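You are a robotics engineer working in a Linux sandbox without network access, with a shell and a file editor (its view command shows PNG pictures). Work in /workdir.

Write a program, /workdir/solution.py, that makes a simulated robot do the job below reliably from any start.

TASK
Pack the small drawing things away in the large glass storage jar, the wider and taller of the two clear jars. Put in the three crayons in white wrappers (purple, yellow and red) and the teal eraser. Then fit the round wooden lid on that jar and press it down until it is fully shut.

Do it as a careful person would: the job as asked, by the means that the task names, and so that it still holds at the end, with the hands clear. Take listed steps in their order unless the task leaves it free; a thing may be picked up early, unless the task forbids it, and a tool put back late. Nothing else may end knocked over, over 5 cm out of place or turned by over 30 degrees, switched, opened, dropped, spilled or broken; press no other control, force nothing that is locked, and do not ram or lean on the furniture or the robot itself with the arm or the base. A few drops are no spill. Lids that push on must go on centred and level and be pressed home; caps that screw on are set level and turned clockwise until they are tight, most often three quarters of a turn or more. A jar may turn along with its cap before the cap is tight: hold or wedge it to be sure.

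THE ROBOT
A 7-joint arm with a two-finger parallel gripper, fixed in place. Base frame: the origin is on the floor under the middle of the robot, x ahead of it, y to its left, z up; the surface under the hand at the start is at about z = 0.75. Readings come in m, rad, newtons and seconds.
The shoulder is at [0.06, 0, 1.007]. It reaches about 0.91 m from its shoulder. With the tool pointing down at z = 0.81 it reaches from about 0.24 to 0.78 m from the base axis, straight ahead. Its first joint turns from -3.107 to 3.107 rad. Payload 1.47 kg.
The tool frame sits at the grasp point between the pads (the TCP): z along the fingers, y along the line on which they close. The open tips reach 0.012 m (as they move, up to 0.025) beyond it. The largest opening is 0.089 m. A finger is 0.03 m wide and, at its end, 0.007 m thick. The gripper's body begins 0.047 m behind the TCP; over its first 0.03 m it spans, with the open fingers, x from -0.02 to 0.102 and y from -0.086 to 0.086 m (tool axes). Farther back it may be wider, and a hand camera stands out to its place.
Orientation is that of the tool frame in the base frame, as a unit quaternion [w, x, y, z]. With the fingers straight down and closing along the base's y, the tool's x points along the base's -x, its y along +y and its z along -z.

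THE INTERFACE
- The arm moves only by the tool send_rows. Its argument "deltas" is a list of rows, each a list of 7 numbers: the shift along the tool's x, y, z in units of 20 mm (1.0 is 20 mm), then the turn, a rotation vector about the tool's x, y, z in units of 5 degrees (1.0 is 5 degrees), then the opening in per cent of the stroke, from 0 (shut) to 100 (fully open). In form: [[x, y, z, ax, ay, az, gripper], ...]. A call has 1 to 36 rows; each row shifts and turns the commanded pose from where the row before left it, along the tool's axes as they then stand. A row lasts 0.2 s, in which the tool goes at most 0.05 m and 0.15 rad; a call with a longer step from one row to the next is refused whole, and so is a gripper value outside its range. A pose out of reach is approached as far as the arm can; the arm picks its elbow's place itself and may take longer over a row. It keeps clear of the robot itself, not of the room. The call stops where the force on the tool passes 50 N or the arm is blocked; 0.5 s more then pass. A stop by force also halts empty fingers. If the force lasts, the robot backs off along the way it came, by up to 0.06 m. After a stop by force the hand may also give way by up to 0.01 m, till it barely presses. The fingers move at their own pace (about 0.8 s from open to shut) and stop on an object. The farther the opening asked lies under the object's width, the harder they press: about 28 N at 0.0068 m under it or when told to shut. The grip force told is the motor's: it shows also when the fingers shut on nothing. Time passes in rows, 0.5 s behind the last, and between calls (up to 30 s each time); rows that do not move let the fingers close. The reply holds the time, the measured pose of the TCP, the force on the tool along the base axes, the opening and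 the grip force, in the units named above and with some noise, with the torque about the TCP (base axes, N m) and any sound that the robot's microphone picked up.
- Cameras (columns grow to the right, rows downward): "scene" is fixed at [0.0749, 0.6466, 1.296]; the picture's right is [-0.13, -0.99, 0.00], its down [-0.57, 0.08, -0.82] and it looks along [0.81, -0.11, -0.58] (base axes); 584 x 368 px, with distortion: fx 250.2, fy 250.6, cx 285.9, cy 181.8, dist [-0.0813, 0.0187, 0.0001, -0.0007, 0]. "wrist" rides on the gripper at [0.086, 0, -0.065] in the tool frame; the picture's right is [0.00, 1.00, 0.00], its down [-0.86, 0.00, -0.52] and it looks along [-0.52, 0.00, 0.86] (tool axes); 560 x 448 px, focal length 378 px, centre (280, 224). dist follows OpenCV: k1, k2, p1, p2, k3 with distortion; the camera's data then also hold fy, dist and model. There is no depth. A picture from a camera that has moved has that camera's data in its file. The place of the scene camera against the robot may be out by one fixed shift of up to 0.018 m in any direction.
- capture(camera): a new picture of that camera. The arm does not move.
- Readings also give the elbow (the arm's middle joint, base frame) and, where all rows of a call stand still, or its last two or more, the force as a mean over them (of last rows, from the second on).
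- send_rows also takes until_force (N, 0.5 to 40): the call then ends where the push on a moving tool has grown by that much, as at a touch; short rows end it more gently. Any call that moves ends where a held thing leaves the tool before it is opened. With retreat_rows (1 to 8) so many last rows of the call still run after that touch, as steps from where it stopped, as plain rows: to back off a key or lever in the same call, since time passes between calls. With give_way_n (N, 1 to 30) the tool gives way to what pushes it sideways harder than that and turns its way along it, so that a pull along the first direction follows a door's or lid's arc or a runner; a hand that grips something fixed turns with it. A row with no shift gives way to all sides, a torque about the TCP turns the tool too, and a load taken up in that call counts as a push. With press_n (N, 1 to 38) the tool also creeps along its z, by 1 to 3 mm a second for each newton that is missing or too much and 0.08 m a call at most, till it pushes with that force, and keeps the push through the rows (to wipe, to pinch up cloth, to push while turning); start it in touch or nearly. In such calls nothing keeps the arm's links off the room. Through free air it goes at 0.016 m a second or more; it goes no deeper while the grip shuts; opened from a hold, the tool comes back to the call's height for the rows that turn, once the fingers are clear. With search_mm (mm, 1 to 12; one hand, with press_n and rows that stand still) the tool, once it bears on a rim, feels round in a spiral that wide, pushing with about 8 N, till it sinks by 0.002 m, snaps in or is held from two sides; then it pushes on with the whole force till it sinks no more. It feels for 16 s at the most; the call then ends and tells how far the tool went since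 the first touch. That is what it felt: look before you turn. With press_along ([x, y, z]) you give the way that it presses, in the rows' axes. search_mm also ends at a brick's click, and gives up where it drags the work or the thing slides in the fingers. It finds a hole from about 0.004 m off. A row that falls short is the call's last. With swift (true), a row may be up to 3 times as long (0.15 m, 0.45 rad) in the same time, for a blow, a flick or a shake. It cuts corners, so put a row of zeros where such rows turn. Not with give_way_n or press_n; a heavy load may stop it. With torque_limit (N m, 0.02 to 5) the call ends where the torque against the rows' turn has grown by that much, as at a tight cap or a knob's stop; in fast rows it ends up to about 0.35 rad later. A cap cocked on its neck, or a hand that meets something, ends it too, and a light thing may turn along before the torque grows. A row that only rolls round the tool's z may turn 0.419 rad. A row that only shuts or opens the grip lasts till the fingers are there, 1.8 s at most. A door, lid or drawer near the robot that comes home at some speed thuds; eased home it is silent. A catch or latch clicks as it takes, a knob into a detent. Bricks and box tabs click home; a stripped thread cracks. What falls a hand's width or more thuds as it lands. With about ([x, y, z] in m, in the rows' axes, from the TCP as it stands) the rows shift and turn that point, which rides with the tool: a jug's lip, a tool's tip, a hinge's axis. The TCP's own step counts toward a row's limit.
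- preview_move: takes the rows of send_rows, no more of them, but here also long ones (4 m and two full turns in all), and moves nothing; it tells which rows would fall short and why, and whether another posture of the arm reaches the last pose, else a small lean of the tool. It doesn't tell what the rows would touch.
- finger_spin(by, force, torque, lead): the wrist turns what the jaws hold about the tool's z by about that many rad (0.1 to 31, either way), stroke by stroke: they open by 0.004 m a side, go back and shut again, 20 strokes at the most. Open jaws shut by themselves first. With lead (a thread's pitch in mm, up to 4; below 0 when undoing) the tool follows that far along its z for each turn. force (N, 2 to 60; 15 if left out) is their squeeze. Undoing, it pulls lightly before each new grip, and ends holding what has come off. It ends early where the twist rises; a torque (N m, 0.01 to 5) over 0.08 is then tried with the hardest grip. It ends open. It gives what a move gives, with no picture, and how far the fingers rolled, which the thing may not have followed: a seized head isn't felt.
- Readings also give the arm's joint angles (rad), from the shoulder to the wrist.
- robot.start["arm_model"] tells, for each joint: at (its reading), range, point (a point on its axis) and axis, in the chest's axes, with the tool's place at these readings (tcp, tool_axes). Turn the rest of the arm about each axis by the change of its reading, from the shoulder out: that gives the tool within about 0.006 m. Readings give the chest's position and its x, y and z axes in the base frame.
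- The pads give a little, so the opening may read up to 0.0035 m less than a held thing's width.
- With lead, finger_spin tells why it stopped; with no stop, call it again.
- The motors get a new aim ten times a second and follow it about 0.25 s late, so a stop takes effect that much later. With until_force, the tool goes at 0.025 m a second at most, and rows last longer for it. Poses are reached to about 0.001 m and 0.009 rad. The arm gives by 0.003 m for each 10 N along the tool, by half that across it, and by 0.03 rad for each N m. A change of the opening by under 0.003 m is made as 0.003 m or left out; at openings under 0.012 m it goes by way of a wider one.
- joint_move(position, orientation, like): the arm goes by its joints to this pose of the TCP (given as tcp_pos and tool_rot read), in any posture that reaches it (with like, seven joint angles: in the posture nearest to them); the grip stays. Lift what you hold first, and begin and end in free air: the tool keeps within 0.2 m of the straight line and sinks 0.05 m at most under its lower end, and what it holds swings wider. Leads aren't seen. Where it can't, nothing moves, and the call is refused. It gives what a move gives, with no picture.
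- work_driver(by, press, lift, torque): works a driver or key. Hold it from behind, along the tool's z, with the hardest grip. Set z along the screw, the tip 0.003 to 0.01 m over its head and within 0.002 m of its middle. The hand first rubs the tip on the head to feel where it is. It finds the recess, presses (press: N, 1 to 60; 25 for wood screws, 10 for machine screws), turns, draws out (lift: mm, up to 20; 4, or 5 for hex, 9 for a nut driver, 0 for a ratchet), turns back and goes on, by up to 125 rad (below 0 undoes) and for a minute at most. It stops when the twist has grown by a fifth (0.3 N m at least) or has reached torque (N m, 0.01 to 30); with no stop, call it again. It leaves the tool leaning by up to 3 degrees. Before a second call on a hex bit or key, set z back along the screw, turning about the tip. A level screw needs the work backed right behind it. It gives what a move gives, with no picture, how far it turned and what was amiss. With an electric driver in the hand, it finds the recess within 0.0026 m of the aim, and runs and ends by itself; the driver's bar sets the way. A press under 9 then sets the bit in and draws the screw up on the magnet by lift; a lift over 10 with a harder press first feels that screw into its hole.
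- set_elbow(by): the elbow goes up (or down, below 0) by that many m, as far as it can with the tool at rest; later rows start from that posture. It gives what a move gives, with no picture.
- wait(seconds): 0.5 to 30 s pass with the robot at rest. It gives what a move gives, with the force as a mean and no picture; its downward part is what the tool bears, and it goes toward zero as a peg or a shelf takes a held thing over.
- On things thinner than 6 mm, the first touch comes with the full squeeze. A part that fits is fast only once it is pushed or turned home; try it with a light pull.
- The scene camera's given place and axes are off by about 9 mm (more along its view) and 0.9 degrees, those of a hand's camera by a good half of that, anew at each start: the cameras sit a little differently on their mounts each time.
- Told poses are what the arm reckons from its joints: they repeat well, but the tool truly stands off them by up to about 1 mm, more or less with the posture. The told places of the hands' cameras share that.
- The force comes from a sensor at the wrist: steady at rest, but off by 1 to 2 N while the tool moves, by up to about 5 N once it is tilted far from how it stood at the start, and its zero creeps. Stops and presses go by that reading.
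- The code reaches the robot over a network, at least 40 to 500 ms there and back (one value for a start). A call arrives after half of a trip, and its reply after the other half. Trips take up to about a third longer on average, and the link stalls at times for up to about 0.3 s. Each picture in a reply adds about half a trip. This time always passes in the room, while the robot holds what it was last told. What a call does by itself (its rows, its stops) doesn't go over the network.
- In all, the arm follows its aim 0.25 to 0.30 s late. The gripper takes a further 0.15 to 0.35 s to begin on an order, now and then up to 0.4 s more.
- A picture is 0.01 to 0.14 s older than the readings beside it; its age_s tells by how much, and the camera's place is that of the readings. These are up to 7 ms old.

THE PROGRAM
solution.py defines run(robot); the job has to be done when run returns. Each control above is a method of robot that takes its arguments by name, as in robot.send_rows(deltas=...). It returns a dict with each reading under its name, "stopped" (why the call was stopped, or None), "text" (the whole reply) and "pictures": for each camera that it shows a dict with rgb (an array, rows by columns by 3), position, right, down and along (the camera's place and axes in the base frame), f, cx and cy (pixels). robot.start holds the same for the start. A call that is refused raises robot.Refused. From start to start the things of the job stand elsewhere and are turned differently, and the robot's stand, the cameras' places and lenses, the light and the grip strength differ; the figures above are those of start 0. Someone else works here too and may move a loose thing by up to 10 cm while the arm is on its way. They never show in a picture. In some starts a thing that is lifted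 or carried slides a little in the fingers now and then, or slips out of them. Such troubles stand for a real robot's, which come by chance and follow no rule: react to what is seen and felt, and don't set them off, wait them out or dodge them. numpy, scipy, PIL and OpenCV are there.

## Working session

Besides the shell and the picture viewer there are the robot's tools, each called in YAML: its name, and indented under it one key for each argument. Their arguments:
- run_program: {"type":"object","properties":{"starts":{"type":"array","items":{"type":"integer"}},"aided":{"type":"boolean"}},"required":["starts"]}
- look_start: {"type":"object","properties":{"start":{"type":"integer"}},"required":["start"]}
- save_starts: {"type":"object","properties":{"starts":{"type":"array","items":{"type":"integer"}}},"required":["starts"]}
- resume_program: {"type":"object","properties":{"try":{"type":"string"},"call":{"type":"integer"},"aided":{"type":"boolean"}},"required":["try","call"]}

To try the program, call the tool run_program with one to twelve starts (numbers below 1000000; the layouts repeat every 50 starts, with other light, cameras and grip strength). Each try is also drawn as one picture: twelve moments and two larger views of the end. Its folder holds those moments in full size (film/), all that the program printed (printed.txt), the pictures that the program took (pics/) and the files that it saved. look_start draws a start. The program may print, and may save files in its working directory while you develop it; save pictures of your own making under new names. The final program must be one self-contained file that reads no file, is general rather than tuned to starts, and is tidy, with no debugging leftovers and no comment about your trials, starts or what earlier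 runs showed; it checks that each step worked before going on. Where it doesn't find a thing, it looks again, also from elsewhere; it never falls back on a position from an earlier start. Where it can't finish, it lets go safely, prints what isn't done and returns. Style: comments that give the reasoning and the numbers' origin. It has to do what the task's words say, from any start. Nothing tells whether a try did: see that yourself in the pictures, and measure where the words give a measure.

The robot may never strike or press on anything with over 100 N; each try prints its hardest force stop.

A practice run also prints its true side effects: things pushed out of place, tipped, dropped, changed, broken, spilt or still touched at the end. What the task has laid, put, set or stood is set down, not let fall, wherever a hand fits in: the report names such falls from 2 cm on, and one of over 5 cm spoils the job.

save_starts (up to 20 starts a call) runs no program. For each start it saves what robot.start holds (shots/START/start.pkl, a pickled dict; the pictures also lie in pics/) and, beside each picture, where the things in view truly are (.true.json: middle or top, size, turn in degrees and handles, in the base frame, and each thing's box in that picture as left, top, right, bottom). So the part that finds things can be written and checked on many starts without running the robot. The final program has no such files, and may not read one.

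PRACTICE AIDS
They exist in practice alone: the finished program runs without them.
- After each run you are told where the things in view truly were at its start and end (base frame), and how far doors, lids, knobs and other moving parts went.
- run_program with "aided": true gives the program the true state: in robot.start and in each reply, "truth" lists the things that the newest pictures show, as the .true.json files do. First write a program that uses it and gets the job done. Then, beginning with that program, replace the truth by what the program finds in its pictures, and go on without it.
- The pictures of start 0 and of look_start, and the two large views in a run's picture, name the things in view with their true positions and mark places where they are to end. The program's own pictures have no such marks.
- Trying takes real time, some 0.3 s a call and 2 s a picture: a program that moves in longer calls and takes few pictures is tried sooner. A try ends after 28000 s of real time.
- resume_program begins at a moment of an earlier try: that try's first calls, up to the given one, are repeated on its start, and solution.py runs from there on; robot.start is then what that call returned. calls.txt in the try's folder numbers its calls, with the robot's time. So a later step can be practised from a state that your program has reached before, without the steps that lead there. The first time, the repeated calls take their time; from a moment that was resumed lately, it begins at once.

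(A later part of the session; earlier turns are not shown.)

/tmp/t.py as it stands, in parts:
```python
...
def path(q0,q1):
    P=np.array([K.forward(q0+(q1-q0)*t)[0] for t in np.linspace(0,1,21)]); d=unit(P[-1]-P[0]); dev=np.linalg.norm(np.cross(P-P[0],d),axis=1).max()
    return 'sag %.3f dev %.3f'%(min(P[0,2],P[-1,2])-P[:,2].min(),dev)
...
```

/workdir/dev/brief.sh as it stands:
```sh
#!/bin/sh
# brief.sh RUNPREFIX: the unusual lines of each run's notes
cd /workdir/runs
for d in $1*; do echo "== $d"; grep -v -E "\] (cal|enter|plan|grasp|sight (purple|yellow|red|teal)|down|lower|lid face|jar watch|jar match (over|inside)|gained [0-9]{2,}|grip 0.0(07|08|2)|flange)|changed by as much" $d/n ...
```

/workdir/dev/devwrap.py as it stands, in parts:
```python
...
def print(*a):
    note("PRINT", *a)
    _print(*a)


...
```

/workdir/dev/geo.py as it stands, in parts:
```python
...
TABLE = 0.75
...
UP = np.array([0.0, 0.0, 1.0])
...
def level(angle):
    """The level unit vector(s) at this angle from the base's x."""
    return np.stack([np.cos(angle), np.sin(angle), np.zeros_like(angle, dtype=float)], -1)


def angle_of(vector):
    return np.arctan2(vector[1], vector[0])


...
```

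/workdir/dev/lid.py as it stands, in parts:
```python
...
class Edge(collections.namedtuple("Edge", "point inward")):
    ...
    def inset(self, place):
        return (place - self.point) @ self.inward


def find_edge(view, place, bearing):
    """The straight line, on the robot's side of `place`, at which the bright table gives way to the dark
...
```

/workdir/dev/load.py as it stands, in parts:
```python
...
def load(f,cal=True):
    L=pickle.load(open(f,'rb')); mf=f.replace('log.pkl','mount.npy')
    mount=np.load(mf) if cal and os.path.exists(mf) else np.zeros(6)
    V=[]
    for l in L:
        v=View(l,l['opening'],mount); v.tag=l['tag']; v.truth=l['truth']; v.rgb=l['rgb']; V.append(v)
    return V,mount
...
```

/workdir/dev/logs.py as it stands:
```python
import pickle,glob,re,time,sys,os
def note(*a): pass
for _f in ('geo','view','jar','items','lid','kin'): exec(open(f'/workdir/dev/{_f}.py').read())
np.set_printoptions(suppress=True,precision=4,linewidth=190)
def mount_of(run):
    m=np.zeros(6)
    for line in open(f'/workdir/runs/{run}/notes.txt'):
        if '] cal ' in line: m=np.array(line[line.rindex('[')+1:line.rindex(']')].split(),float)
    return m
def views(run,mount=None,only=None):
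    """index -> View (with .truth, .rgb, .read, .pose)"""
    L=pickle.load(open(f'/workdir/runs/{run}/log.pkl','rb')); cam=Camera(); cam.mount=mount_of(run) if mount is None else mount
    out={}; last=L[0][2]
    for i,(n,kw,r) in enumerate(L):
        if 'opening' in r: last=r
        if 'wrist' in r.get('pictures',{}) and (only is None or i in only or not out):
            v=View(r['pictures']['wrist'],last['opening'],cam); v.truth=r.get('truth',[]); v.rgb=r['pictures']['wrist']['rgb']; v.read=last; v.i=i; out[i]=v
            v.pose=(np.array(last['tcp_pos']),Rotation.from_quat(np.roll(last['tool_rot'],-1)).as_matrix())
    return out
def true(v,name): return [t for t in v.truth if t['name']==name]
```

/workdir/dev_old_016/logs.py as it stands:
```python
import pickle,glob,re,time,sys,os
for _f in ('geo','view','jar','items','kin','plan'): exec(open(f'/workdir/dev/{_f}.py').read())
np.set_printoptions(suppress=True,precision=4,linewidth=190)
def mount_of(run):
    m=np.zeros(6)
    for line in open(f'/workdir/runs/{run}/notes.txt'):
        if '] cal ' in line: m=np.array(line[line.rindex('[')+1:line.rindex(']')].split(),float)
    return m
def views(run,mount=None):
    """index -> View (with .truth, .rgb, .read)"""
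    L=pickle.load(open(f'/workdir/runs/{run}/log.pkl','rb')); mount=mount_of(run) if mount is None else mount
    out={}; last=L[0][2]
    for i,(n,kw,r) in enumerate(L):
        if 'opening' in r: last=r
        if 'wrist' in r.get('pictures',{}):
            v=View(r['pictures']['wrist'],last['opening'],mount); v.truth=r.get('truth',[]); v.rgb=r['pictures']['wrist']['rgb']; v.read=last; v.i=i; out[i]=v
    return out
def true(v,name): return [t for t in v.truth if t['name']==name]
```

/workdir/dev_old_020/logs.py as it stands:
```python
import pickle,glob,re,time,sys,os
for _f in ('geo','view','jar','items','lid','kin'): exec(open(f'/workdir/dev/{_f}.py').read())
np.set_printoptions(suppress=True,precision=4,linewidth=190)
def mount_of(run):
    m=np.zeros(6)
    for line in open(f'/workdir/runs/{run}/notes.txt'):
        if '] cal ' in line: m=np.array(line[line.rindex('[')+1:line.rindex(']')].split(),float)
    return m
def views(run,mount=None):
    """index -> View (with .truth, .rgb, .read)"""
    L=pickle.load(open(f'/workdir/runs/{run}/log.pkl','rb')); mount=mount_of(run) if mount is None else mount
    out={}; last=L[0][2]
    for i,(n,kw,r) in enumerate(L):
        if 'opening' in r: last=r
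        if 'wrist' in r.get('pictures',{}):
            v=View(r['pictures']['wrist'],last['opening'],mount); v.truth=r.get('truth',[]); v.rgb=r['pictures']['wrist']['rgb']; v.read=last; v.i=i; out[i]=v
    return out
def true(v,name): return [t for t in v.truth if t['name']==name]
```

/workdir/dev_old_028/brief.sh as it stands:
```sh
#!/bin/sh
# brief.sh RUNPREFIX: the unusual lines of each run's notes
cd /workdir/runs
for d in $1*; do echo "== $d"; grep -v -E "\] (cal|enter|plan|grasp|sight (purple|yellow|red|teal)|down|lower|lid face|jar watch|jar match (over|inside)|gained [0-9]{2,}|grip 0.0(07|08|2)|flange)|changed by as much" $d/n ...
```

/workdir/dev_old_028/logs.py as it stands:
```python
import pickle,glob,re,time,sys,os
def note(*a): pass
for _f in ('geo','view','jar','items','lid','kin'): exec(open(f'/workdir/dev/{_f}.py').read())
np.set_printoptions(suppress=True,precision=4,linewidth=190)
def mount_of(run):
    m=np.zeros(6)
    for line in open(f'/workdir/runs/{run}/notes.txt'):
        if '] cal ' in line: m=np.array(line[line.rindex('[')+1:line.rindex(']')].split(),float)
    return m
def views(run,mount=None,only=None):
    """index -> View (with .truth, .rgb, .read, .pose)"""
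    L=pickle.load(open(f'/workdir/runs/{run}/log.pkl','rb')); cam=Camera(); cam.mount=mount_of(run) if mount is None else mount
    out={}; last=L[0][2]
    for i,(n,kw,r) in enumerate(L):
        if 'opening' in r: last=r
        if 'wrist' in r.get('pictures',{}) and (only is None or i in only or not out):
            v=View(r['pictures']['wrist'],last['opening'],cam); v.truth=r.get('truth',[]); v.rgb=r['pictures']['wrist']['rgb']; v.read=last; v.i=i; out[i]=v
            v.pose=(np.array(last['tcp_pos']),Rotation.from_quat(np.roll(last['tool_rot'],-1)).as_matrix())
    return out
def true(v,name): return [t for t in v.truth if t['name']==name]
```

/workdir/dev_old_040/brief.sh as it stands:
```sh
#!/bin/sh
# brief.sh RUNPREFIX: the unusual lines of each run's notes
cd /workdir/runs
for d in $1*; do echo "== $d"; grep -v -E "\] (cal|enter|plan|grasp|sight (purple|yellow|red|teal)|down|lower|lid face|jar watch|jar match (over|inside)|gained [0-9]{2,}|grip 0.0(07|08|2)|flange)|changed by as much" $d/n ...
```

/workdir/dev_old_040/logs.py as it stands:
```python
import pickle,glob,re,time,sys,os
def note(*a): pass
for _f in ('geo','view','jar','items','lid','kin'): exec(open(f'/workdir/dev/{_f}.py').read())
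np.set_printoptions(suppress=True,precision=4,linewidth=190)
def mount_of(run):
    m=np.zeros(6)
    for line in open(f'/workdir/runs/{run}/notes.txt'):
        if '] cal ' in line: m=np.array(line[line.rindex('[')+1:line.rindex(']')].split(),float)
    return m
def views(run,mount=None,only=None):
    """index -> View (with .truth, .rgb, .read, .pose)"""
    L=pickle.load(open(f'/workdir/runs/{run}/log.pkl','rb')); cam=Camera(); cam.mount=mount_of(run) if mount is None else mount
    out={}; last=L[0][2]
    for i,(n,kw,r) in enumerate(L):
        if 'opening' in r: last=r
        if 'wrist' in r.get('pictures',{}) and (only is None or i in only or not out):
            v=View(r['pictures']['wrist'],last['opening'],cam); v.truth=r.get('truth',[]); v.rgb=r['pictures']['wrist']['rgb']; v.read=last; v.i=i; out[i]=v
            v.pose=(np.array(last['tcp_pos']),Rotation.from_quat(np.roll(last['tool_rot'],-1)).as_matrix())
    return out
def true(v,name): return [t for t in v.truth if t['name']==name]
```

View /workdir/runs/041_start14/film.png

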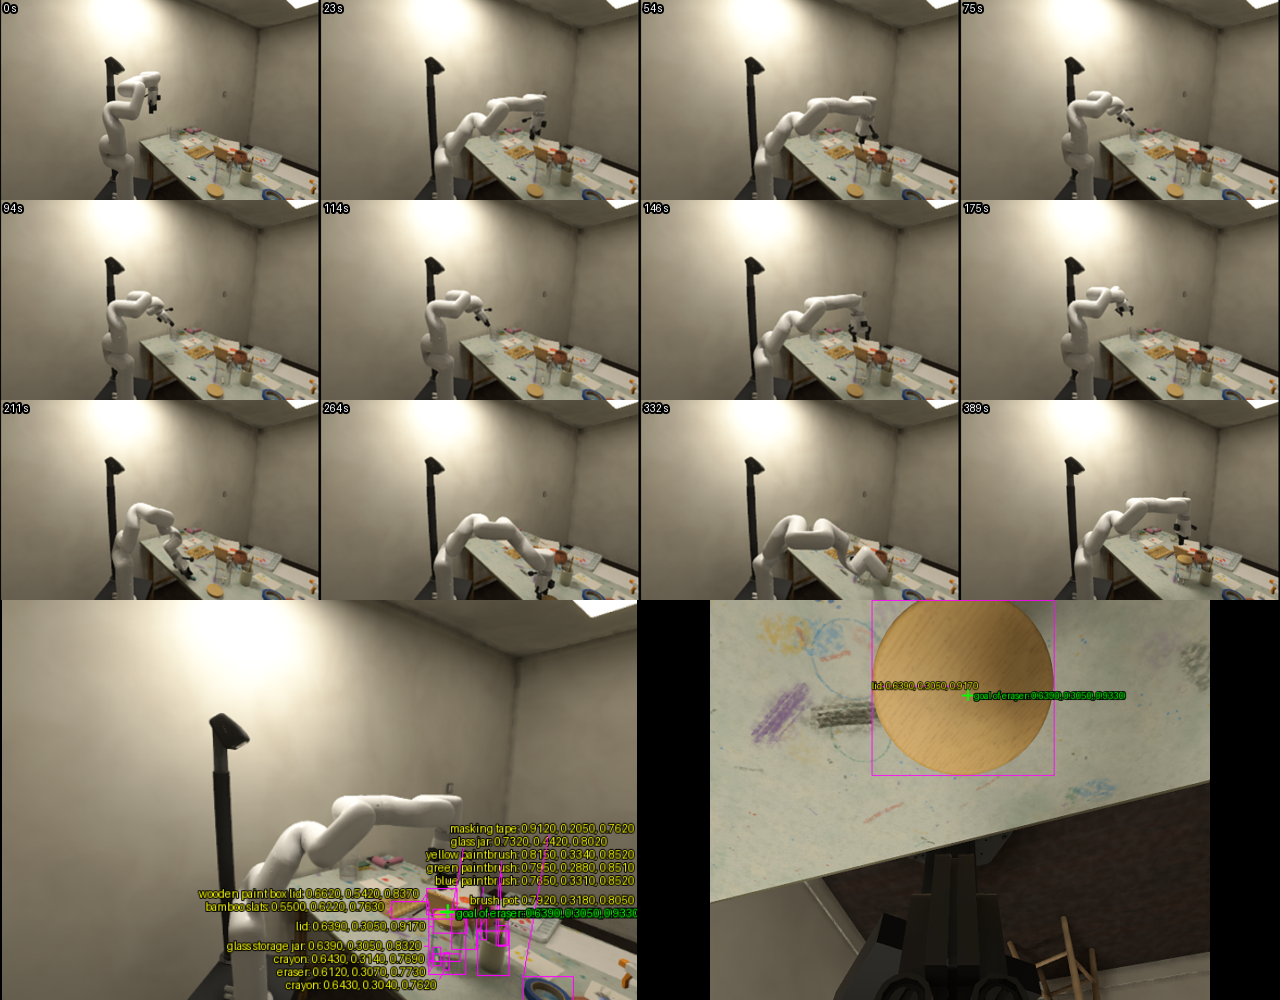

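```bash
cd /workdir; cat > dev/slips.py <<'EOF'
import pickle,glob,sys,re,numpy as np
from scipy.spatial.transform import Rotation
np.set_printoptions(suppress=True,precision=3,linewidth=200)
for d in sorted(glob.glob('/workdir/runs/0[2-9]*')):
    try: N=open(d+'/notes.txt').read()
    except Exception: continue
    if 'left the tool' not in N and 'slipped' not in N: continue
    m=re.search(r'sight lid \[([^]]*)\] \S+ \(np.float64\(([^)]*)\)',N)
    edge=None
    if m:
        p=np.array(m.group(1).split(),float); edge=(p[0]+p[1])/2**.5-float(m.group(2))
    L=pickle.load(open(d+'/log.pkl','rb'))
    held=None
    for i,(n,kw,r) in enumerate(L):
        if 'opening' not in r: continue
        shut = n=='send_rows' and kw['deltas'][-1][-1]==0
        if n=='send_rows' and not shut: held=None
        if shut and r['opening']>0.004 and held is None and r['tcp_pos'][2]<0.8: held=(i,np.array(r['tcp_pos']),r['opening'],r['clock']); last=r
        if held and r['opening']<0.003 or held and 'left the tool' in (r['stopped'] or ''):
            p=np.array(r['tcp_pos'])
            name='crayon' if held[2]<0.01 else 'eraser' if held[2]<0.024 else 'lid'
            before=[t['centre'] for (_,_,q) in L[max(0,held[0]-8):held[0]] for t in q.get('truth',[]) if t['name']==name]
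            b0=min(before,key=lambda c:np.linalg.norm(c-held[1])) if before else None
            old=[t['centre'] for (_,_,q) in L[:held[0]] for t in q.get('truth',[]) if t['name']==name and np.linalg.norm(t['centre']-np.array(b0))>0.003]
            after=[t['centre'] for (_,_,q) in L[i+2:i+16] for t in q.get('truth',[]) if t['name']==name]
            after=[a for a in after if not old or np.linalg.norm(np.array(old)-a,axis=1).min()>0.003]
            a=np.array(after[-1]) if after else None
            ins=lambda c:(c[0]+c[1])/2**.5-edge if edge else np.nan
            print(d[14:],name,n,'call',i-held[0],'t %.1f'%(r['clock']-held[3]),'h %.2f'%(p[2]-.75),'inset0 %.3f'%ins(b0),'tcp moved',(p-held[1])[:2],'item moved',None if a is None else a-b0, 'thud' if 'thud' in r['text'] else '')
            held=None
EOF
python3 dev/slips.py
```

```text
025_start25 crayon send_rows call 1 t 2.0 h 0.18 inset0 0.219 tcp moved [-0.006 -0.015] item moved [-0.005 -0.006  0.   ] 
025_start25 crayon send_rows call 1 t 1.7 h 0.16 inset0 0.076 tcp moved [-0.001  0.001] item moved [-0.01  -0.008  0.   ] 
025_start25 crayon send_rows call 1 t 1.9 h 0.18 inset0 0.159 tcp moved [-0.001 -0.001] item moved [ 0.006 -0.013  0.   ] 
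026_start32 crayon send_rows call 1 t 1.2 h 0.10 inset0 0.033 tcp moved [-0.     0.001] item moved [ 0.002 -0.005  0.   ] 
026_start32 eraser send_rows call 1 t 1.9 h 0.18 inset0 0.199 tcp moved [0.001 0.   ] item moved [ 0.002 -0.004  0.   ] thud
026_start32 eraser send_rows call 1 t 1.5 h 0.13 inset0 0.198 tcp moved [ 0. -0.] item moved [-0.002 -0.002  0.   ] 
026_start39 crayon send_rows call 1 t 1.5 h 0.12 inset0 0.096 tcp moved [ 0.002 -0.001] item moved [ 0.002 -0.006  0.   ] 
026_start39 crayon send_rows call 1 t 1.6 h 0.13 inset0 0.093 tcp moved [-0.001  0.   ] item moved [ 0.    -0.001  0.   ] 
029_start10 crayon send_rows call 1 t 1.7 h 0.14 inset0 0.018 tcp moved [0.001 0.   ] item moved [0.003 0.    0.   ] 
029_start10 eraser send_rows call 1 t 2.3 h 0.18 inset0 0.165 tcp moved [-0.004 -0.015] item moved [-0.034 -0.039  0.   ] thud
029_start10 eraser send_rows call 1 t 2.9 h 0.25 inset0 0.113 tcp moved [-0.001 -0.001] item moved [ 0.002 -0.001  0.   ] thud
029_start10 lid send_rows call 4 t 9.4 h 0.26 inset0 0.021 tcp moved [0.01  0.158] item moved [0.026 0.246 0.   ] thud
029_start12 crayon send_rows call 1 t 1.5 h 0.12 inset0 0.219 tcp moved [ 0.001 -0.001] item moved [ 0.002 -0.002  0.   ] 
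029_start13 crayon send_rows call 1 t 1.5 h 0.12 inset0 0.098 tcp moved [0.    0.001] item moved [-0.001  0.002  0.   ] 
029_start13 crayon send_rows call 1 t 1.5 h 0.11 inset0 0.099 tcp moved [-0.002  0.   ] item moved [-0.002 -0.001  0.   ] 
029_start13 crayon send_rows call 1 t 1.6 h 0.13 inset0 0.097 tcp moved [-0.  0.] item moved [-0.005 -0.002  0.   ] 
029_start13 crayon send_rows call 1 t 1.5 h 0.12 inset0 0.166 tcp moved [ 0.001 -0.001] item moved [-0.002  0.002  0.   ] 
029_start26 crayon send_rows call 1 t 1.3 h 0.11 inset0 0.056 tcp moved [-0.001 -0.   ] item moved [0.001 0.    0.   ] 
029_start26 crayon send_rows call 1 t 1.6 h 0.12 inset0 0.126 tcp moved [0.001 0.   ] item moved [ 0.001 -0.004  0.   ] 
041_start14 crayon send_rows call 1 t 3.0 h 0.32 inset0 0.131 tcp moved [-0.002 -0.002] item moved [-0.024 -0.021  0.   ] 
041_start14 crayon send_rows call 1 t 2.6 h 0.28 inset0 0.031 tcp moved [-0.     0.001] item moved [-0.488  0.188 -0.75 ] thud
041_start16 crayon send_rows call 1 t 1.8 h 0.15 inset0 0.173 tcp moved [-0.002 -0.009] item moved [-0.001 -0.003  0.   ] 
041_start16 crayon send_rows call 1 t 1.7 h 0.13 inset0 0.170 tcp moved [-0.003 -0.009] item moved [ 0.002 -0.002  0.   ] 
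041_start50 crayon joint_move call 2 t 7.3 h 0.30 inset0 0.193 tcp moved [ 0.072 -0.097] item moved [ 0.123 -0.139  0.   ] thud
041_start50 crayon send_rows call 1 t 1.4 h 0.11 inset0 0.179 tcp moved [-0.     0.001] item moved [-0.002  0.001  0.   ] 
041_start56 crayon send_rows call 1 t 1.7 h 0.14 inset0 0.095 tcp moved [-0.001 -0.001] item moved [ 0.004 -0.002  0.   ] 
041_start56 eraser send_rows call 1 t 2.4 h 0.23 inset0 0.082 tcp moved [ 0.001 -0.001] item moved None thud
```

```bash
cd /workdir; grep -h "gained" runs/0[24][5-9]*/notes.txt runs/041*/notes.txt | awk '{print $3}' | sort -n | head -30 | tr '\n' ' '; echo; grep -n "gained" runs/041_start56/notes.txt runs/041_start18/notes.txt; sed -n '/^def colour_gained/,$p' dev/items.py; cat dev/t_v.py; echo; for f in runs/02[3-9]*/notes.txt runs/041*/notes.txt; do echo -n "$(dirname $f | cut -d/ -f2) "; grep -h "\] feel" $f | sed -E 's/.*feel \[([^]]*)\].*/\1/' | awk '{printf "%.1f ", 1000*$3}' | cut -c1-40; echo; done | grep -v '^$'
```

```text
0.0 14.0 26.0 62.0 66.0 76.0 90.0 93.0 94.0 97.0 121.0 125.0 136.0 138.0 145.0 152.0 156.0 161.0 162.0 166.0 169.0 173.0 183.0 189.0 192.0 196.0 197.0 197.0 200.0 205.0 
runs/041_start56/notes.txt:28:[41] gained 26.0
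runs/041_start56/notes.txt:82:[123] gained 323.0
runs/041_start56/notes.txt:98:[147] gained 479.0
runs/041_start56/notes.txt:127:[194] gained 1286.0
runs/041_start18/notes.txt:28:[41] gained 0.0
runs/041_start18/notes.txt:52:[86] gained 244.0
runs/041_start18/notes.txt:72:[124] gained 291.0
runs/041_start18/notes.txt:86:[150] gained 2021.0
def colour_gained(before, after, jar, colour):
    """In how many pixels a colour has turned up in the jar, up to a crayon's length over its floor,
    between two views from one pose."""
    gained = after.likeness(colour) - cv2.dilate(before.likeness(colour), np.ones((5, 5))) > 0.3
    floor = disc(jar, JAR_RADIUS, 0.005)
    return np.sum(gained * before.free * after.cover(np.r_[floor, floor + 0.1 * UP]))
exec(open('/workdir/dev/logs.py').read())
exec(open('/workdir/dev/mont.py').read().split("if __name__")[0])
Vs=views(sys.argv[1]); print(list(Vs))
ims=[]
for i in map(int,sys.argv[4:]):
    im=Vs[i].rgb[...,::-1].copy(); cv2.putText(im,str(i),(4,22),0,0.8,(0,255,255),2); ims.append(im)
if ims: mont(ims,'v/a.png',int(sys.argv[2]),float(sys.argv[3]))

023_start1 2.0 0.8 
023_start19 1.3 0.1 
023_start2 
023_start20 1.4 0.3 
023_start3 
023_start5 1.4 0.4 
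024_start2 10.4 7.6 12.1 2.2 1.1 
025_start1 1.8 0.8 
025_start19 1.4 0.1 
025_start2 2.1 1.2 
025_start21 1.3 0.1 
025_start25 1.3 -0.0 
025_start3 1.8 0.9 
026_start17 0.9 -0.4 
026_start22 -0.2 -1.1 
026_start23 1.5 0.4 
026_start31 1.5 0.3 
026_start32 1.4 0.3 
026_start35 1.5 0.4 
026_start39 -0.4 -0.3 
026_start65 1.1 0.1 
027_start35 
028_start10 1.2 -0.2 
028_start11 1.4 0.2 
028_start35 1.6 0.2 
028_start39 -0.1 -0.1 
028_start4 
028_start7 1.4 0.2 
028_start8 1.1 0.1 
028_start9 1.5 0.3 
029_start10 14.2 7.1 13.1 6.5 12.1 6.5 11.8 6.4 12.2
029_start12 1.2 0.1 
029_start13 1.4 0.1 
029_start24 1.3 -0.0 
029_start26 1.2 -0.0 
029_start27 -0.4 0.1 
029_start28 0.6 -0.5 
029_start4 1.9 0.8 
041_start14 0.5 -0.7 
041_start16 1.1 0.1 
041_start18 -0.5 -0.4 
041_start50 -0.3 -0.1 
041_start55 1.4 0.3 
041_start56 0.9 -0.4 
041_start65 -0.3 -0.3 
041_start70 3.3 2.3 2.0 2.2 1.9 -1.0 2.2 2.1 2.3 2.3
```

```bash
cd /workdir; for s in 50 65 18; do dev/brief.sh 041_start$s | tail -14; done; python3 dev/t_v.py 041_start18 2 1 37 40
```

```text
[208] sight lid [0.6296 0.0099 0.775 ] 0.986 (np.float64(0.016723762406815102), np.float64(45.18710167685302))
[208] pinch [0.    0.    0.054] 55.187 [-0.8009  0.0622  0.1667  2.0941  1.5474  1.5873  2.5572]
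[213] at lid [0.0003 0.0003 0.0009] [-0.2, -0.1, -0.4] [-0.677  0.937  0.157  1.913  1.557  1.442  1.868]
[217] in jaws [0.0001 0.     0.0545] 1.000
[220] in jaws [0.0004 0.     0.054 ] 1.000
[220] jar match beside 0.617 1.112
[222] hinge 50.000 [ 0.0001 -0.     -0.0006] [0.3, -0.1, -0.1] [-0.267  0.545  0.387  1.784  1.421  0.958  2.487]
[231] lid on jar [0.0022 0.0023 0.181 ] 1.000
[239]     heard: snap
stopped in row 17: the force on the tool changed
[239] feel [-0.0005 -0.0011 -0.0003] [0.5, -0.5, 0.7]
[240] press 12 [-0.0007 -0.0013 -0.0002] [0.002  0.0021 0.0001] [0.1, 0.2, 11.8] True
[244] feel [ 0.0003 -0.0004 -0.0001] [0.3, -0.4, 1.2]
[245] PRINT done: all four things are in the jar, and it is shut
[119] push [0.5372 0.226  0.775 ] [-0.0392 -0.0826  0.    ] (3.141592653589793, 0.03, 0.35) [0.3823 0.4976 0.0044 1.0683 0.261  1.809  2.4318]
[135] sight lid [0.4991 0.1407 0.775 ] 0.986 (np.float64(0.01862866339679307), np.float64(45.34174285832837))
[135] pinch [0.    0.    0.054] 65.342 [-0.7281 -0.3401  0.1518  2.5022  1.5253  1.7267  2.5391]
[141] at lid [-0.0002  0.0008  0.0001] [0.0, -0.1, -0.3] [-0.628  0.803  0.216  2.313  1.518  1.417  1.616]
[145] in jaws [-0.0003  0.      0.0532] 1.000
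[148] in jaws [-0.0007  0.      0.0534] 1.000
[148] jar match beside 0.757 1.050
[152] hinge 60.000 [-0.0001  0.0004 -0.001 ] [0.2, -0.2, -0.3] [-0.283  0.435  0.609  2.002  1.225  1.114  2.431]
[161] lid on jar [-0.0011  0.0023  0.181 ] 1.000
[169] feel [-0.0004 -0.0003 -0.0003] [0.0, -0.3, 0.5]
[172]     heard: snap
[173] press 12 [ 0.0016 -0.0031 -0.0002] [ 0.0009 -0.0005  0.0001] [-2.0, -4.5, 13.0] True
[178] feel [ 0.0004 -0.     -0.0003] [0.1, -0.2, 0.2]
[179] PRINT done: all four things are in the jar, and it is shut
[155] push [0.6094 0.1546 0.775 ] [-0.0177 -0.1029  0.    ] (0, 0.05, 0) [ 0.3741  0.4864 -0.0001  1.0909 -0.0001  1.5641 -1.0264]
[170] sight lid [0.5919 0.0509 0.775 ] 1.000 (np.float64(0.019811726263223757), np.float64(45.18023149409455))
[170] pinch [0.    0.    0.054] 55.180 [-0.7854 -0.1143  0.1695  2.2877  1.5813  1.5893  2.5374]
[175] at lid [-0.0011 -0.0005 -0.0001] [-0.5, -1.1, -0.3] [-0.649  0.869  0.154  2.094  1.609  1.45   1.747]
[179] in jaws [-0.0008  0.      0.0559] 1.000
[182] in jaws [-0.0002  0.      0.0548] 1.000
[182] jar match beside 0.642 1.291
[184] hinge 60.000 [ 0.0001 -0.0001  0.0003] [0.6, 0.0, 0.1] [-0.442  0.112  0.394  2.344  1.292  1.337  2.293]
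[193] lid on jar [-0.0001  0.0024  0.181 ] 0.986
[201] feel [-0.0003 -0.0002 -0.0005] [0.0, 0.1, 0.2]
[203]     heard: snap
[204] press 12 [ 0.0005 -0.0034 -0.0005] [ 0.0007 -0.0008  0.    ] [-1.6, -1.6, 12.5] True
[209] feel [ 0.0005 -0.0002 -0.0004] [0.2, -0.2, 0.1]
[210] PRINT done: all four things are in the jar, and it is shut
[0, 3, 6, 9, 12, 15, 18, 21, 26, 34, 37, 40, 45, 48, 51, 54, 57, 60, 63, 66, 71, 79, 82, 85, 90, 95, 103, 107, 110, 113, 117, 120, 123, 128, 135, 143, 146, 149, 154, 160, 169, 178, 181, 192, 197]
```

View /workdir/v/a.png

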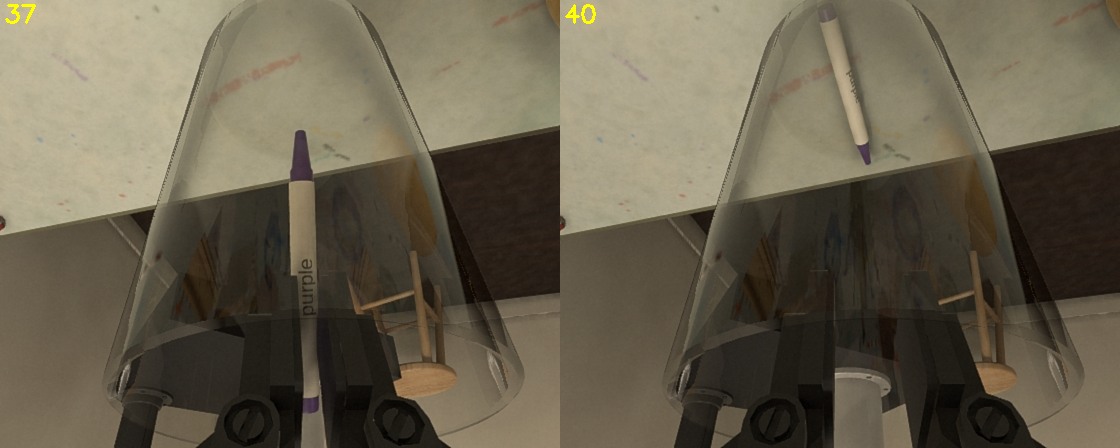

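```bash
cd /workdir; cat > dev/t_edge2.py <<'EOF'
exec(open('/workdir/dev/logs.py').read())
for d in sys.argv[1:]:
    run=os.path.basename(d)
    N=open(f'/workdir/runs/{run}/notes.txt').read()
    m=re.search(r'sight lid \[([^]]*)\] \S+ \(np.float64\(([^)]*)\)',N)
    if not m: continue
    p=np.array(m.group(1).split(),float); e0=(p[0]+p[1])/2**.5-float(m.group(2))
    Vs=list(views(run,only=range(11)).values())[1:4]
    out=[]
    for v in Vs:
        t=time.time(); e=find_edge(v,v.place,angle_of(v.place-[0.06,0,0]))
        if e is None: out.append('None'); continue
        pts=[e0*level(np.pi/4)+s*level(3*np.pi/4)+TABLE*UP for s in (-0.3,0,0.35)]
        out.append(' '.join('%5.1f'%(1000*e.inset(q)) for q in pts))
    print(run,'%.3f'%e0,' | '.join(out),'%.2f'%(time.time()-t))
EOF
python3 dev/t_edge2.py runs/026* runs/028* runs/029* runs/041*
```

```text
026_start17 0.434  -2.4  -0.7   1.3 |  -3.9   3.0  11.0 |   0.9   3.0   5.5 0.05
026_start22 0.483  -0.7  -1.6  -2.7 |  -3.6   1.2   6.7 |   0.5   1.2   1.9 0.04
026_start23 0.484  -1.8  -1.1  -0.3 |  -4.0   1.9   8.7 |   0.2   2.1   4.2 0.05
026_start31 0.384  -2.6  -1.5  -0.1 | None |   0.2   1.8   3.8 0.05
026_start32 0.385  -1.2  -0.5   0.3 | None |   0.1   1.5   3.1 0.05
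026_start35 0.484  -1.3  -0.6   0.3 |  -3.3   1.2   6.4 |   0.5   2.3   4.3 0.04
026_start39 0.384  -0.6  -0.2   0.3 | None |   0.1   0.7   1.4 0.04
026_start65 0.433  -4.3  -2.6  -0.6 |  -4.3   1.6   8.5 |   0.7   2.2   4.0 0.04
028_start10 0.484  -2.3  -1.3  -0.0 |  -4.6   2.1   9.9 |   1.0   3.3   5.9 0.04
028_start11 0.434  -1.2  -0.9  -0.4 |  -3.6   0.8   5.9 |   0.4   1.9   3.7 0.04
028_start35 0.483  -1.4  -0.7   0.2 |  -3.5   1.1   6.3 |   0.4   2.1   4.2 0.04
028_start39 0.384  -0.1   0.2   0.5 | None |   0.2   1.0   1.9 0.04
028_start7 0.434  -0.9  -0.4   0.2 |  -3.6   2.3   9.1 |   0.4   1.2   2.2 0.04
028_start8 0.433  -5.4  -2.7   0.5 |  -4.6   1.8   9.3 |   1.2   3.7   6.5 0.04
028_start9 0.384  -4.4  -1.7   1.5 | None |   0.6   2.5   4.7 0.04
029_start10 0.484  -2.4  -1.5  -0.3 |  -4.8   1.8   9.6 |   1.0   3.3   6.0 0.04
029_start12 0.434  -2.3  -1.2  -0.0 |  -3.4   1.5   7.2 |   0.2   1.4   2.7 0.04
029_start13 0.384  -2.7  -1.1   0.8 | None |   0.3   1.3   2.5 0.04
029_start24 0.435  -1.2  -1.2  -1.1 |  -3.8   1.1   6.9 |   0.3   1.3   2.6 0.04
029_start26 0.434  -2.5  -1.1   0.6 |  -3.8   1.8   8.4 |   0.5   2.2   4.1 0.04
029_start27 0.484  -0.5  -0.8  -1.2 |  -3.3   1.5   7.1 |   0.5   0.7   1.0 0.04
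029_start28 0.434  -0.5  -0.7  -1.0 |  -3.1   0.9   5.6 |   0.5   2.3   4.4 0.04
029_start4 0.436  -3.5  -1.1   1.8 |  -4.6   2.7  11.1 |   0.7   3.2   6.1 0.04
041_start14 0.435  -1.9  -0.6   0.8 |  -4.1   2.7  10.7 |   1.2   4.3   8.0 0.04
041_start16 0.435  -0.3   0.4   1.2 |  -3.2   2.6   9.4 |   0.6   3.0   5.8 0.04
041_start18 0.435  -0.4  -0.3  -0.1 |  -4.6   1.8   9.3 |   1.2   3.4   6.0 0.04
041_start50 0.435   0.0   0.1   0.2 |  -3.3   1.4   7.0 |   0.6   2.0   3.7 0.04
041_start55 0.385  -0.7  -0.1   0.6 | None |   0.3   1.4   2.7 0.04
041_start56 0.434  -1.7  -1.9  -2.0 |  -4.7   1.1   8.0 |   0.4   1.9   3.7 0.04
041_start65 0.433  -4.1  -2.2   0.0 |  -4.1   1.9   9.0 |   1.1   2.9   5.0 0.04
041_start70 0.436  -1.5  -0.6   0.5 |  -4.5   2.3  10.2 |   0.9   3.9   7.4 0.05
```

```bash
cd /workdir; cat dev/t_plan3.py; cat dev/t_lidplan.py; cat dev/kin.py; sed -n '/^def cheapest/,/^# ---- the small/p' dev/plan.py
```

```text
import sys,json; sys.path.insert(0,'/workdir/dev')
from logs import *
exec(open('/workdir/dev/plan.py').read())
class Surroundings:
    def __init__(s,*a): pass
    def cost(s,p): return 0
def truth(s):
    th={}
    for c in ['scene','wrist']:
        for t in json.load(open(f'/workdir/shots/{s}/pics/000_{c}.true.json'))['things']:
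            th[(t['name'],tuple(t.get('centre',[0,0,0])))]=t
    return list(th.values())
rng=np.random.default_rng(int(sys.argv[1]))
for s in range(int(sys.argv[1]),int(sys.argv[2])):
    st=pickle.load(open(f'/workdir/shots/{s}/start.pkl','rb')); K=Kinematics(st); T=truth(s)
    J=np.array([t for t in T if t['name']=='glass storage jar'][0]['centre']); J[2]=TABLE
    its=[t for t in T if t['name']=='crayon']+[t for t in T if t['name']=='eraser'][:1]
    out=[]
    for t,item in zip(its,ITEMS):
      for k in range(int(sys.argv[3])):
        lie=np.r_[t['centre'][:2],np.radians(t['yaw'])]
        while k:
            l=lie+np.r_[rng.uniform(0.06,0.1)*level(rng.uniform(0,7))[:2],rng.uniform(-0.6,0.6)]
            if apart(body(item,l),J).min()>JAR_RADIUS+0.005: lie=l; break
        seen=Sighting(1,item,lie,None)
        tag='%d %s k%d r%.2f dj%.3f rad%3.0f toj%3.0f'%(s,item.colour,k,np.hypot(*lie[:2]),apart(lie,J),np.degrees(abs(wrap(2*(lie[2]-K.bearing(np.r_[lie[:2],0])))/2)),np.degrees(abs(wrap(2*(lie[2]-angle_of(J[:2]-lie[:2])))/2)))
        try: way,style,cost=plan_grasp(K,seen,[jar_post(J)],[],[])
        except Trouble: print(tag,'NONE',flush=True); continue
        try: w=plan_drop(K,grasp_at(seen,style).held,item.width+0.012,J); d='%.2f'%np.arcsin(-w.poses[-1][1][2,0])
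        except Trouble: d='NODROP'
        print(tag,'cost %.1f'%cost,np.array(style),d,flush=True)
exec(open('/workdir/dev/logs.py').read()); exec(open('/workdir/dev/plan.py').read())
import json
def truth(s):
    th={}
    for c in ['scene','wrist']:
        for t in json.load(open(f'/workdir/shots/{s}/pics/000_{c}.true.json'))['things']: th[t['name']]=t
    return th
class NoView:
    def clutter(self): return 0
    def at(self,a,p): return np.zeros(len(p))
V=level(np.pi/4); U=level(3*np.pi/4)
N=[]
def note(*a): N.append(round(a[-1],1))
def trial(K,lid,edge,jar,side=None):
    out=''; t=time.time(); N.clear()
    for k in range(4):
        p=plan_pinch(K,lid,edge,jar)
        if p: break
        way,(a,b,flip,op,roll)=plan_push(K,lid,edge,jar,NoView(),[]); out+=' push(%.0f,%.0f,f%d r%.1f)'%(1000*(b-a)@U,1000*(b-a)@V,flip>0,roll); lid=b
    pin=p[0]; q=K.follow(in_steps(pin.way.poses+pin.lift,0.04),pin.way.joints)
    tool=pin.lift[-1][1]; s=np.sign(tool[2,1])
    out+=' pinch yaw %.0f side %d cost %.1f q4 %.2f'%(np.degrees(angle_of(tool[:,2]))-45,s,p[1],q[:,3].max())
    for sd in (s,-s):
        try:
            way,h=plan_hinge(K,pin.lift[-1],q[-1],pin.middle,sd,jar); out+=' | hinge %.0f'%np.degrees(h-K.bearing(jar))
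        except Trouble: out+=' | NOHINGE'
    plan_press(K,jar)
    return out+' costs %s %.1fs'%(' '.join(map(str,N)),time.time()-t)
if __name__=='__main__':
  for s in map(int,sys.argv[1:]):
    st=pickle.load(open(f'/workdir/shots/{s}/start.pkl','rb')); K=Kinematics(st); T=truth(s)
    jar=at_height(np.array(T['glass storage jar']['centre']),TABLE)
    v=View(st['pictures']['wrist'],0.089,Camera()); e=find_edge(v,0.56*V+0.2*U+TABLE*UP,np.pi/4) or find_edge(v,0.56*V-0.15*U+TABLE*UP,np.pi/4); e=0.435+0.05*round((0.56-e.inset(0.56*V)-0.435)/0.05)
    edge=Edge(e*V+TABLE*UP,V)
    for u in (-0.22,-0.27,-0.32):
      lid=(e+0.105)*V+u*U+0.775*UP
      if apart(lid,jar)<0.1: continue
      try:
        r=trial(K,lid,edge,jar)
        if 'NO' in r or max(N)>4.5: print(s,'e%.3f u%.2f jar(%.2f,%.2f)'%(edge.point@V,lid@U,jar@U,edge.inset(jar)),r)
      except Trouble as t: print(s,u,'TROUBLE',t,N)
# ---------------------------------------------------------------- poses and postures

def tool_down(heading, pitch=0.0, roll=0.0):
    """Tool axes with the fingers down and the camera looking toward `heading`. A pitch over 0 swings
    the fingers that way and lowers the camera; a roll swings them along the line of the jaws."""
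    return turn(heading * UP) @ turn([roll, 0, 0]) @ np.diag([-1.0, 1.0, -1.0]) @ turn([0, -pitch, 0])


def tool_level(heading, side, dip=0.0):
    """Tool axes with the fingers toward `heading`, `dip` under the level, one over the other.
    With side +1 the tool's y is up and the camera on the left; with -1 the hand is the other way round."""
    z = np.cos(dip) * level(heading) - np.sin(dip) * UP
    x = side * level(heading + np.pi / 2)
    return np.c_[x, np.cross(z, x), z]


def camera_pose(place, target, heading):
    """The pose that puts the camera at `place`, aimed at `target`, the picture's down toward `heading`."""
    along = unit(target - place)
    down = unit(level(heading) - along * (level(heading) @ along))
    tool = Rotation.from_matrix(np.c_[np.cross(down, along), down, along] @ CAMERA_AXES.T).as_matrix()
    return place - tool @ CAMERA_PLACE, tool


def rotation_between(tool, goal):
    """The rotation vector, in the tool's axes, that turns it to `goal`."""
    return Rotation.from_matrix(tool.T @ goal).as_rotvec()


def in_steps(poses, step, angle=0.1):
    """The straight moves from each pose to the next, cut into steps of at most `step` and `angle`."""
    yield poses[0]
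    for (place, tool), (end, goal) in zip(poses, poses[1:]):
        spin = rotation_between(tool, goal)
        n = 1 + int(max(np.linalg.norm(end - place) / step, np.linalg.norm(spin) / angle))
        for share in np.arange(1, n + 1) / n:
            yield place + share * (end - place), tool @ turn(share * spin)


class Kinematics:
    """The arm's model, to tell beforehand which moves it can make and where its links go."""

    def __init__(self, start):
        model, chest, frame = start["arm_model"], np.array(start["chest position"]), np.array(start["chest axes"])
        self.rest, self.limits = np.array(model["at"]), np.array(model["range"])
        self.points = chest + np.array(model["point"]) @ frame
        self.axes = np.array([unit(axis) for axis in model["axis"]]) @ frame
        self.rest_place = chest + np.array(model["tcp"]) @ frame
        self.rest_tool = (np.array(model["tool_axes"]) @ frame).T

    def bearing(self, place):
        """The direction in which a place lies from the shoulder."""
        return angle_of(place - self.points[0])

    def forward(self, joints):
        """The tool's place and axes, and a point and the axis of each joint."""
        steps = turn(self.axes * (joints - self.rest)[:, None])
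        rotation, shift, points, axes = np.eye(3), np.zeros(3), [], []
        for point, axis, step in zip(self.points, self.axes, steps):
            points.append(rotation @ point + shift)
            axes.append(rotation @ axis)
            shift, rotation = shift + rotation @ (point - step @ point), rotation @ step
        return rotation @ self.rest_place + shift, rotation @ self.rest_tool, np.array(points), np.array(axes)

    def usual_posture(self, place, tool):
        """A rough posture with the elbow up. For a level hand the forearm is rolled a quarter turn,
        so that the wrist, some 0.3 m behind the TCP, bends sideways."""
        if tool[2, 2] < -0.5:
            bearing, heading = self.bearing(place), angle_of(tool[:, 1]) - np.pi / 2
            return np.array([bearing, 0.3, 0, 1.7, 0, 1.3, wrap(bearing - heading + np.pi)])
        bearing = self.bearing(place - 0.3 * tool[:, 2])
        bend = np.sign(wrap(angle_of(tool[:, 2]) - bearing))
        return np.array([bearing, 0.2, 0.2 * bend, 2.3, 1.6 * bend, 1.45, 1.8 * bend * np.sign(bend * tool[2, 1])])

    def solve(self, pose, joints=None):
        """Joint angles for a pose, near `joints` or the usual posture. None unless each joint stays 0.08
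        within its range and the elbow is neither nearly straight nor nearly folded."""
        place, tool = pose
        joints = self.usual_posture(place, tool) if joints is None else joints
        low, high = self.limits[:, 0] + 0.08, self.limits[:, 1] - 0.08
        low[3], high[3] = 0.62, 2.8
        for _ in range(40):
            joints = np.clip(joints, low, high)
            at, axes, points, spins = self.forward(joints)
            error = np.r_[place - at, 0.3 * axes @ rotation_between(axes, tool)]    # 1 rad weighs as 0.3 m
            if np.linalg.norm(error) < 3e-4:
                return joints
            jacobian = np.vstack([np.cross(spins, at - points).T, 0.3 * spins.T])
            change = jacobian.T @ np.linalg.solve(jacobian @ jacobian.T + 1e-4 * np.eye(6), error)
            joints = joints + change * min(1, 0.3 / np.abs(change).max())
        return None

    def follow(self, poses, joints=None):
        """The postures in which the arm passes through closely spaced poses, or None if it cannot."""
        postures = []
        for pose in poses:
            joints = self.solve(pose, joints)
            if joints is None or (postures and np.abs(joints - postures[-1]).max() > 0.7):
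                return None
            postures.append(joints)
        return np.array(postures)

    def forearm(self, joints):
        """Points on the middle line of the wrist and the forearm."""
        place, _, points, _ = self.forward(joints)
        bend = points[6] + 0.66 * (points[6] - place)       # where the last link meets the one before
        return np.r_[np.linspace(points[6], bend, 4), np.linspace(bend, points[5], 3),
                     np.linspace(points[5], points[3], 10)]
def cheapest(options, attempt, most=150):
    """Options are (cost, choice). attempt(choice) gives None or (plan, further cost), and is slow,
    so it is only called while it can matter. Gives the best plan, its choice and its cost."""
    best, least = None, np.inf
    for cost, choice in sorted(options, key=lambda option: option[0])[:most]:
        if cost >= least:
            break
        found = attempt(choice)
        if found and cost + found[1] < least:
            best, least = (found[0], choice), cost + found[1]
    if best is None:
        raise Trouble("the hand finds no way there")
    note("plan", attempt.__qualname__.split(".")[0], least)
    return *best, least


# ---- the small things
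```

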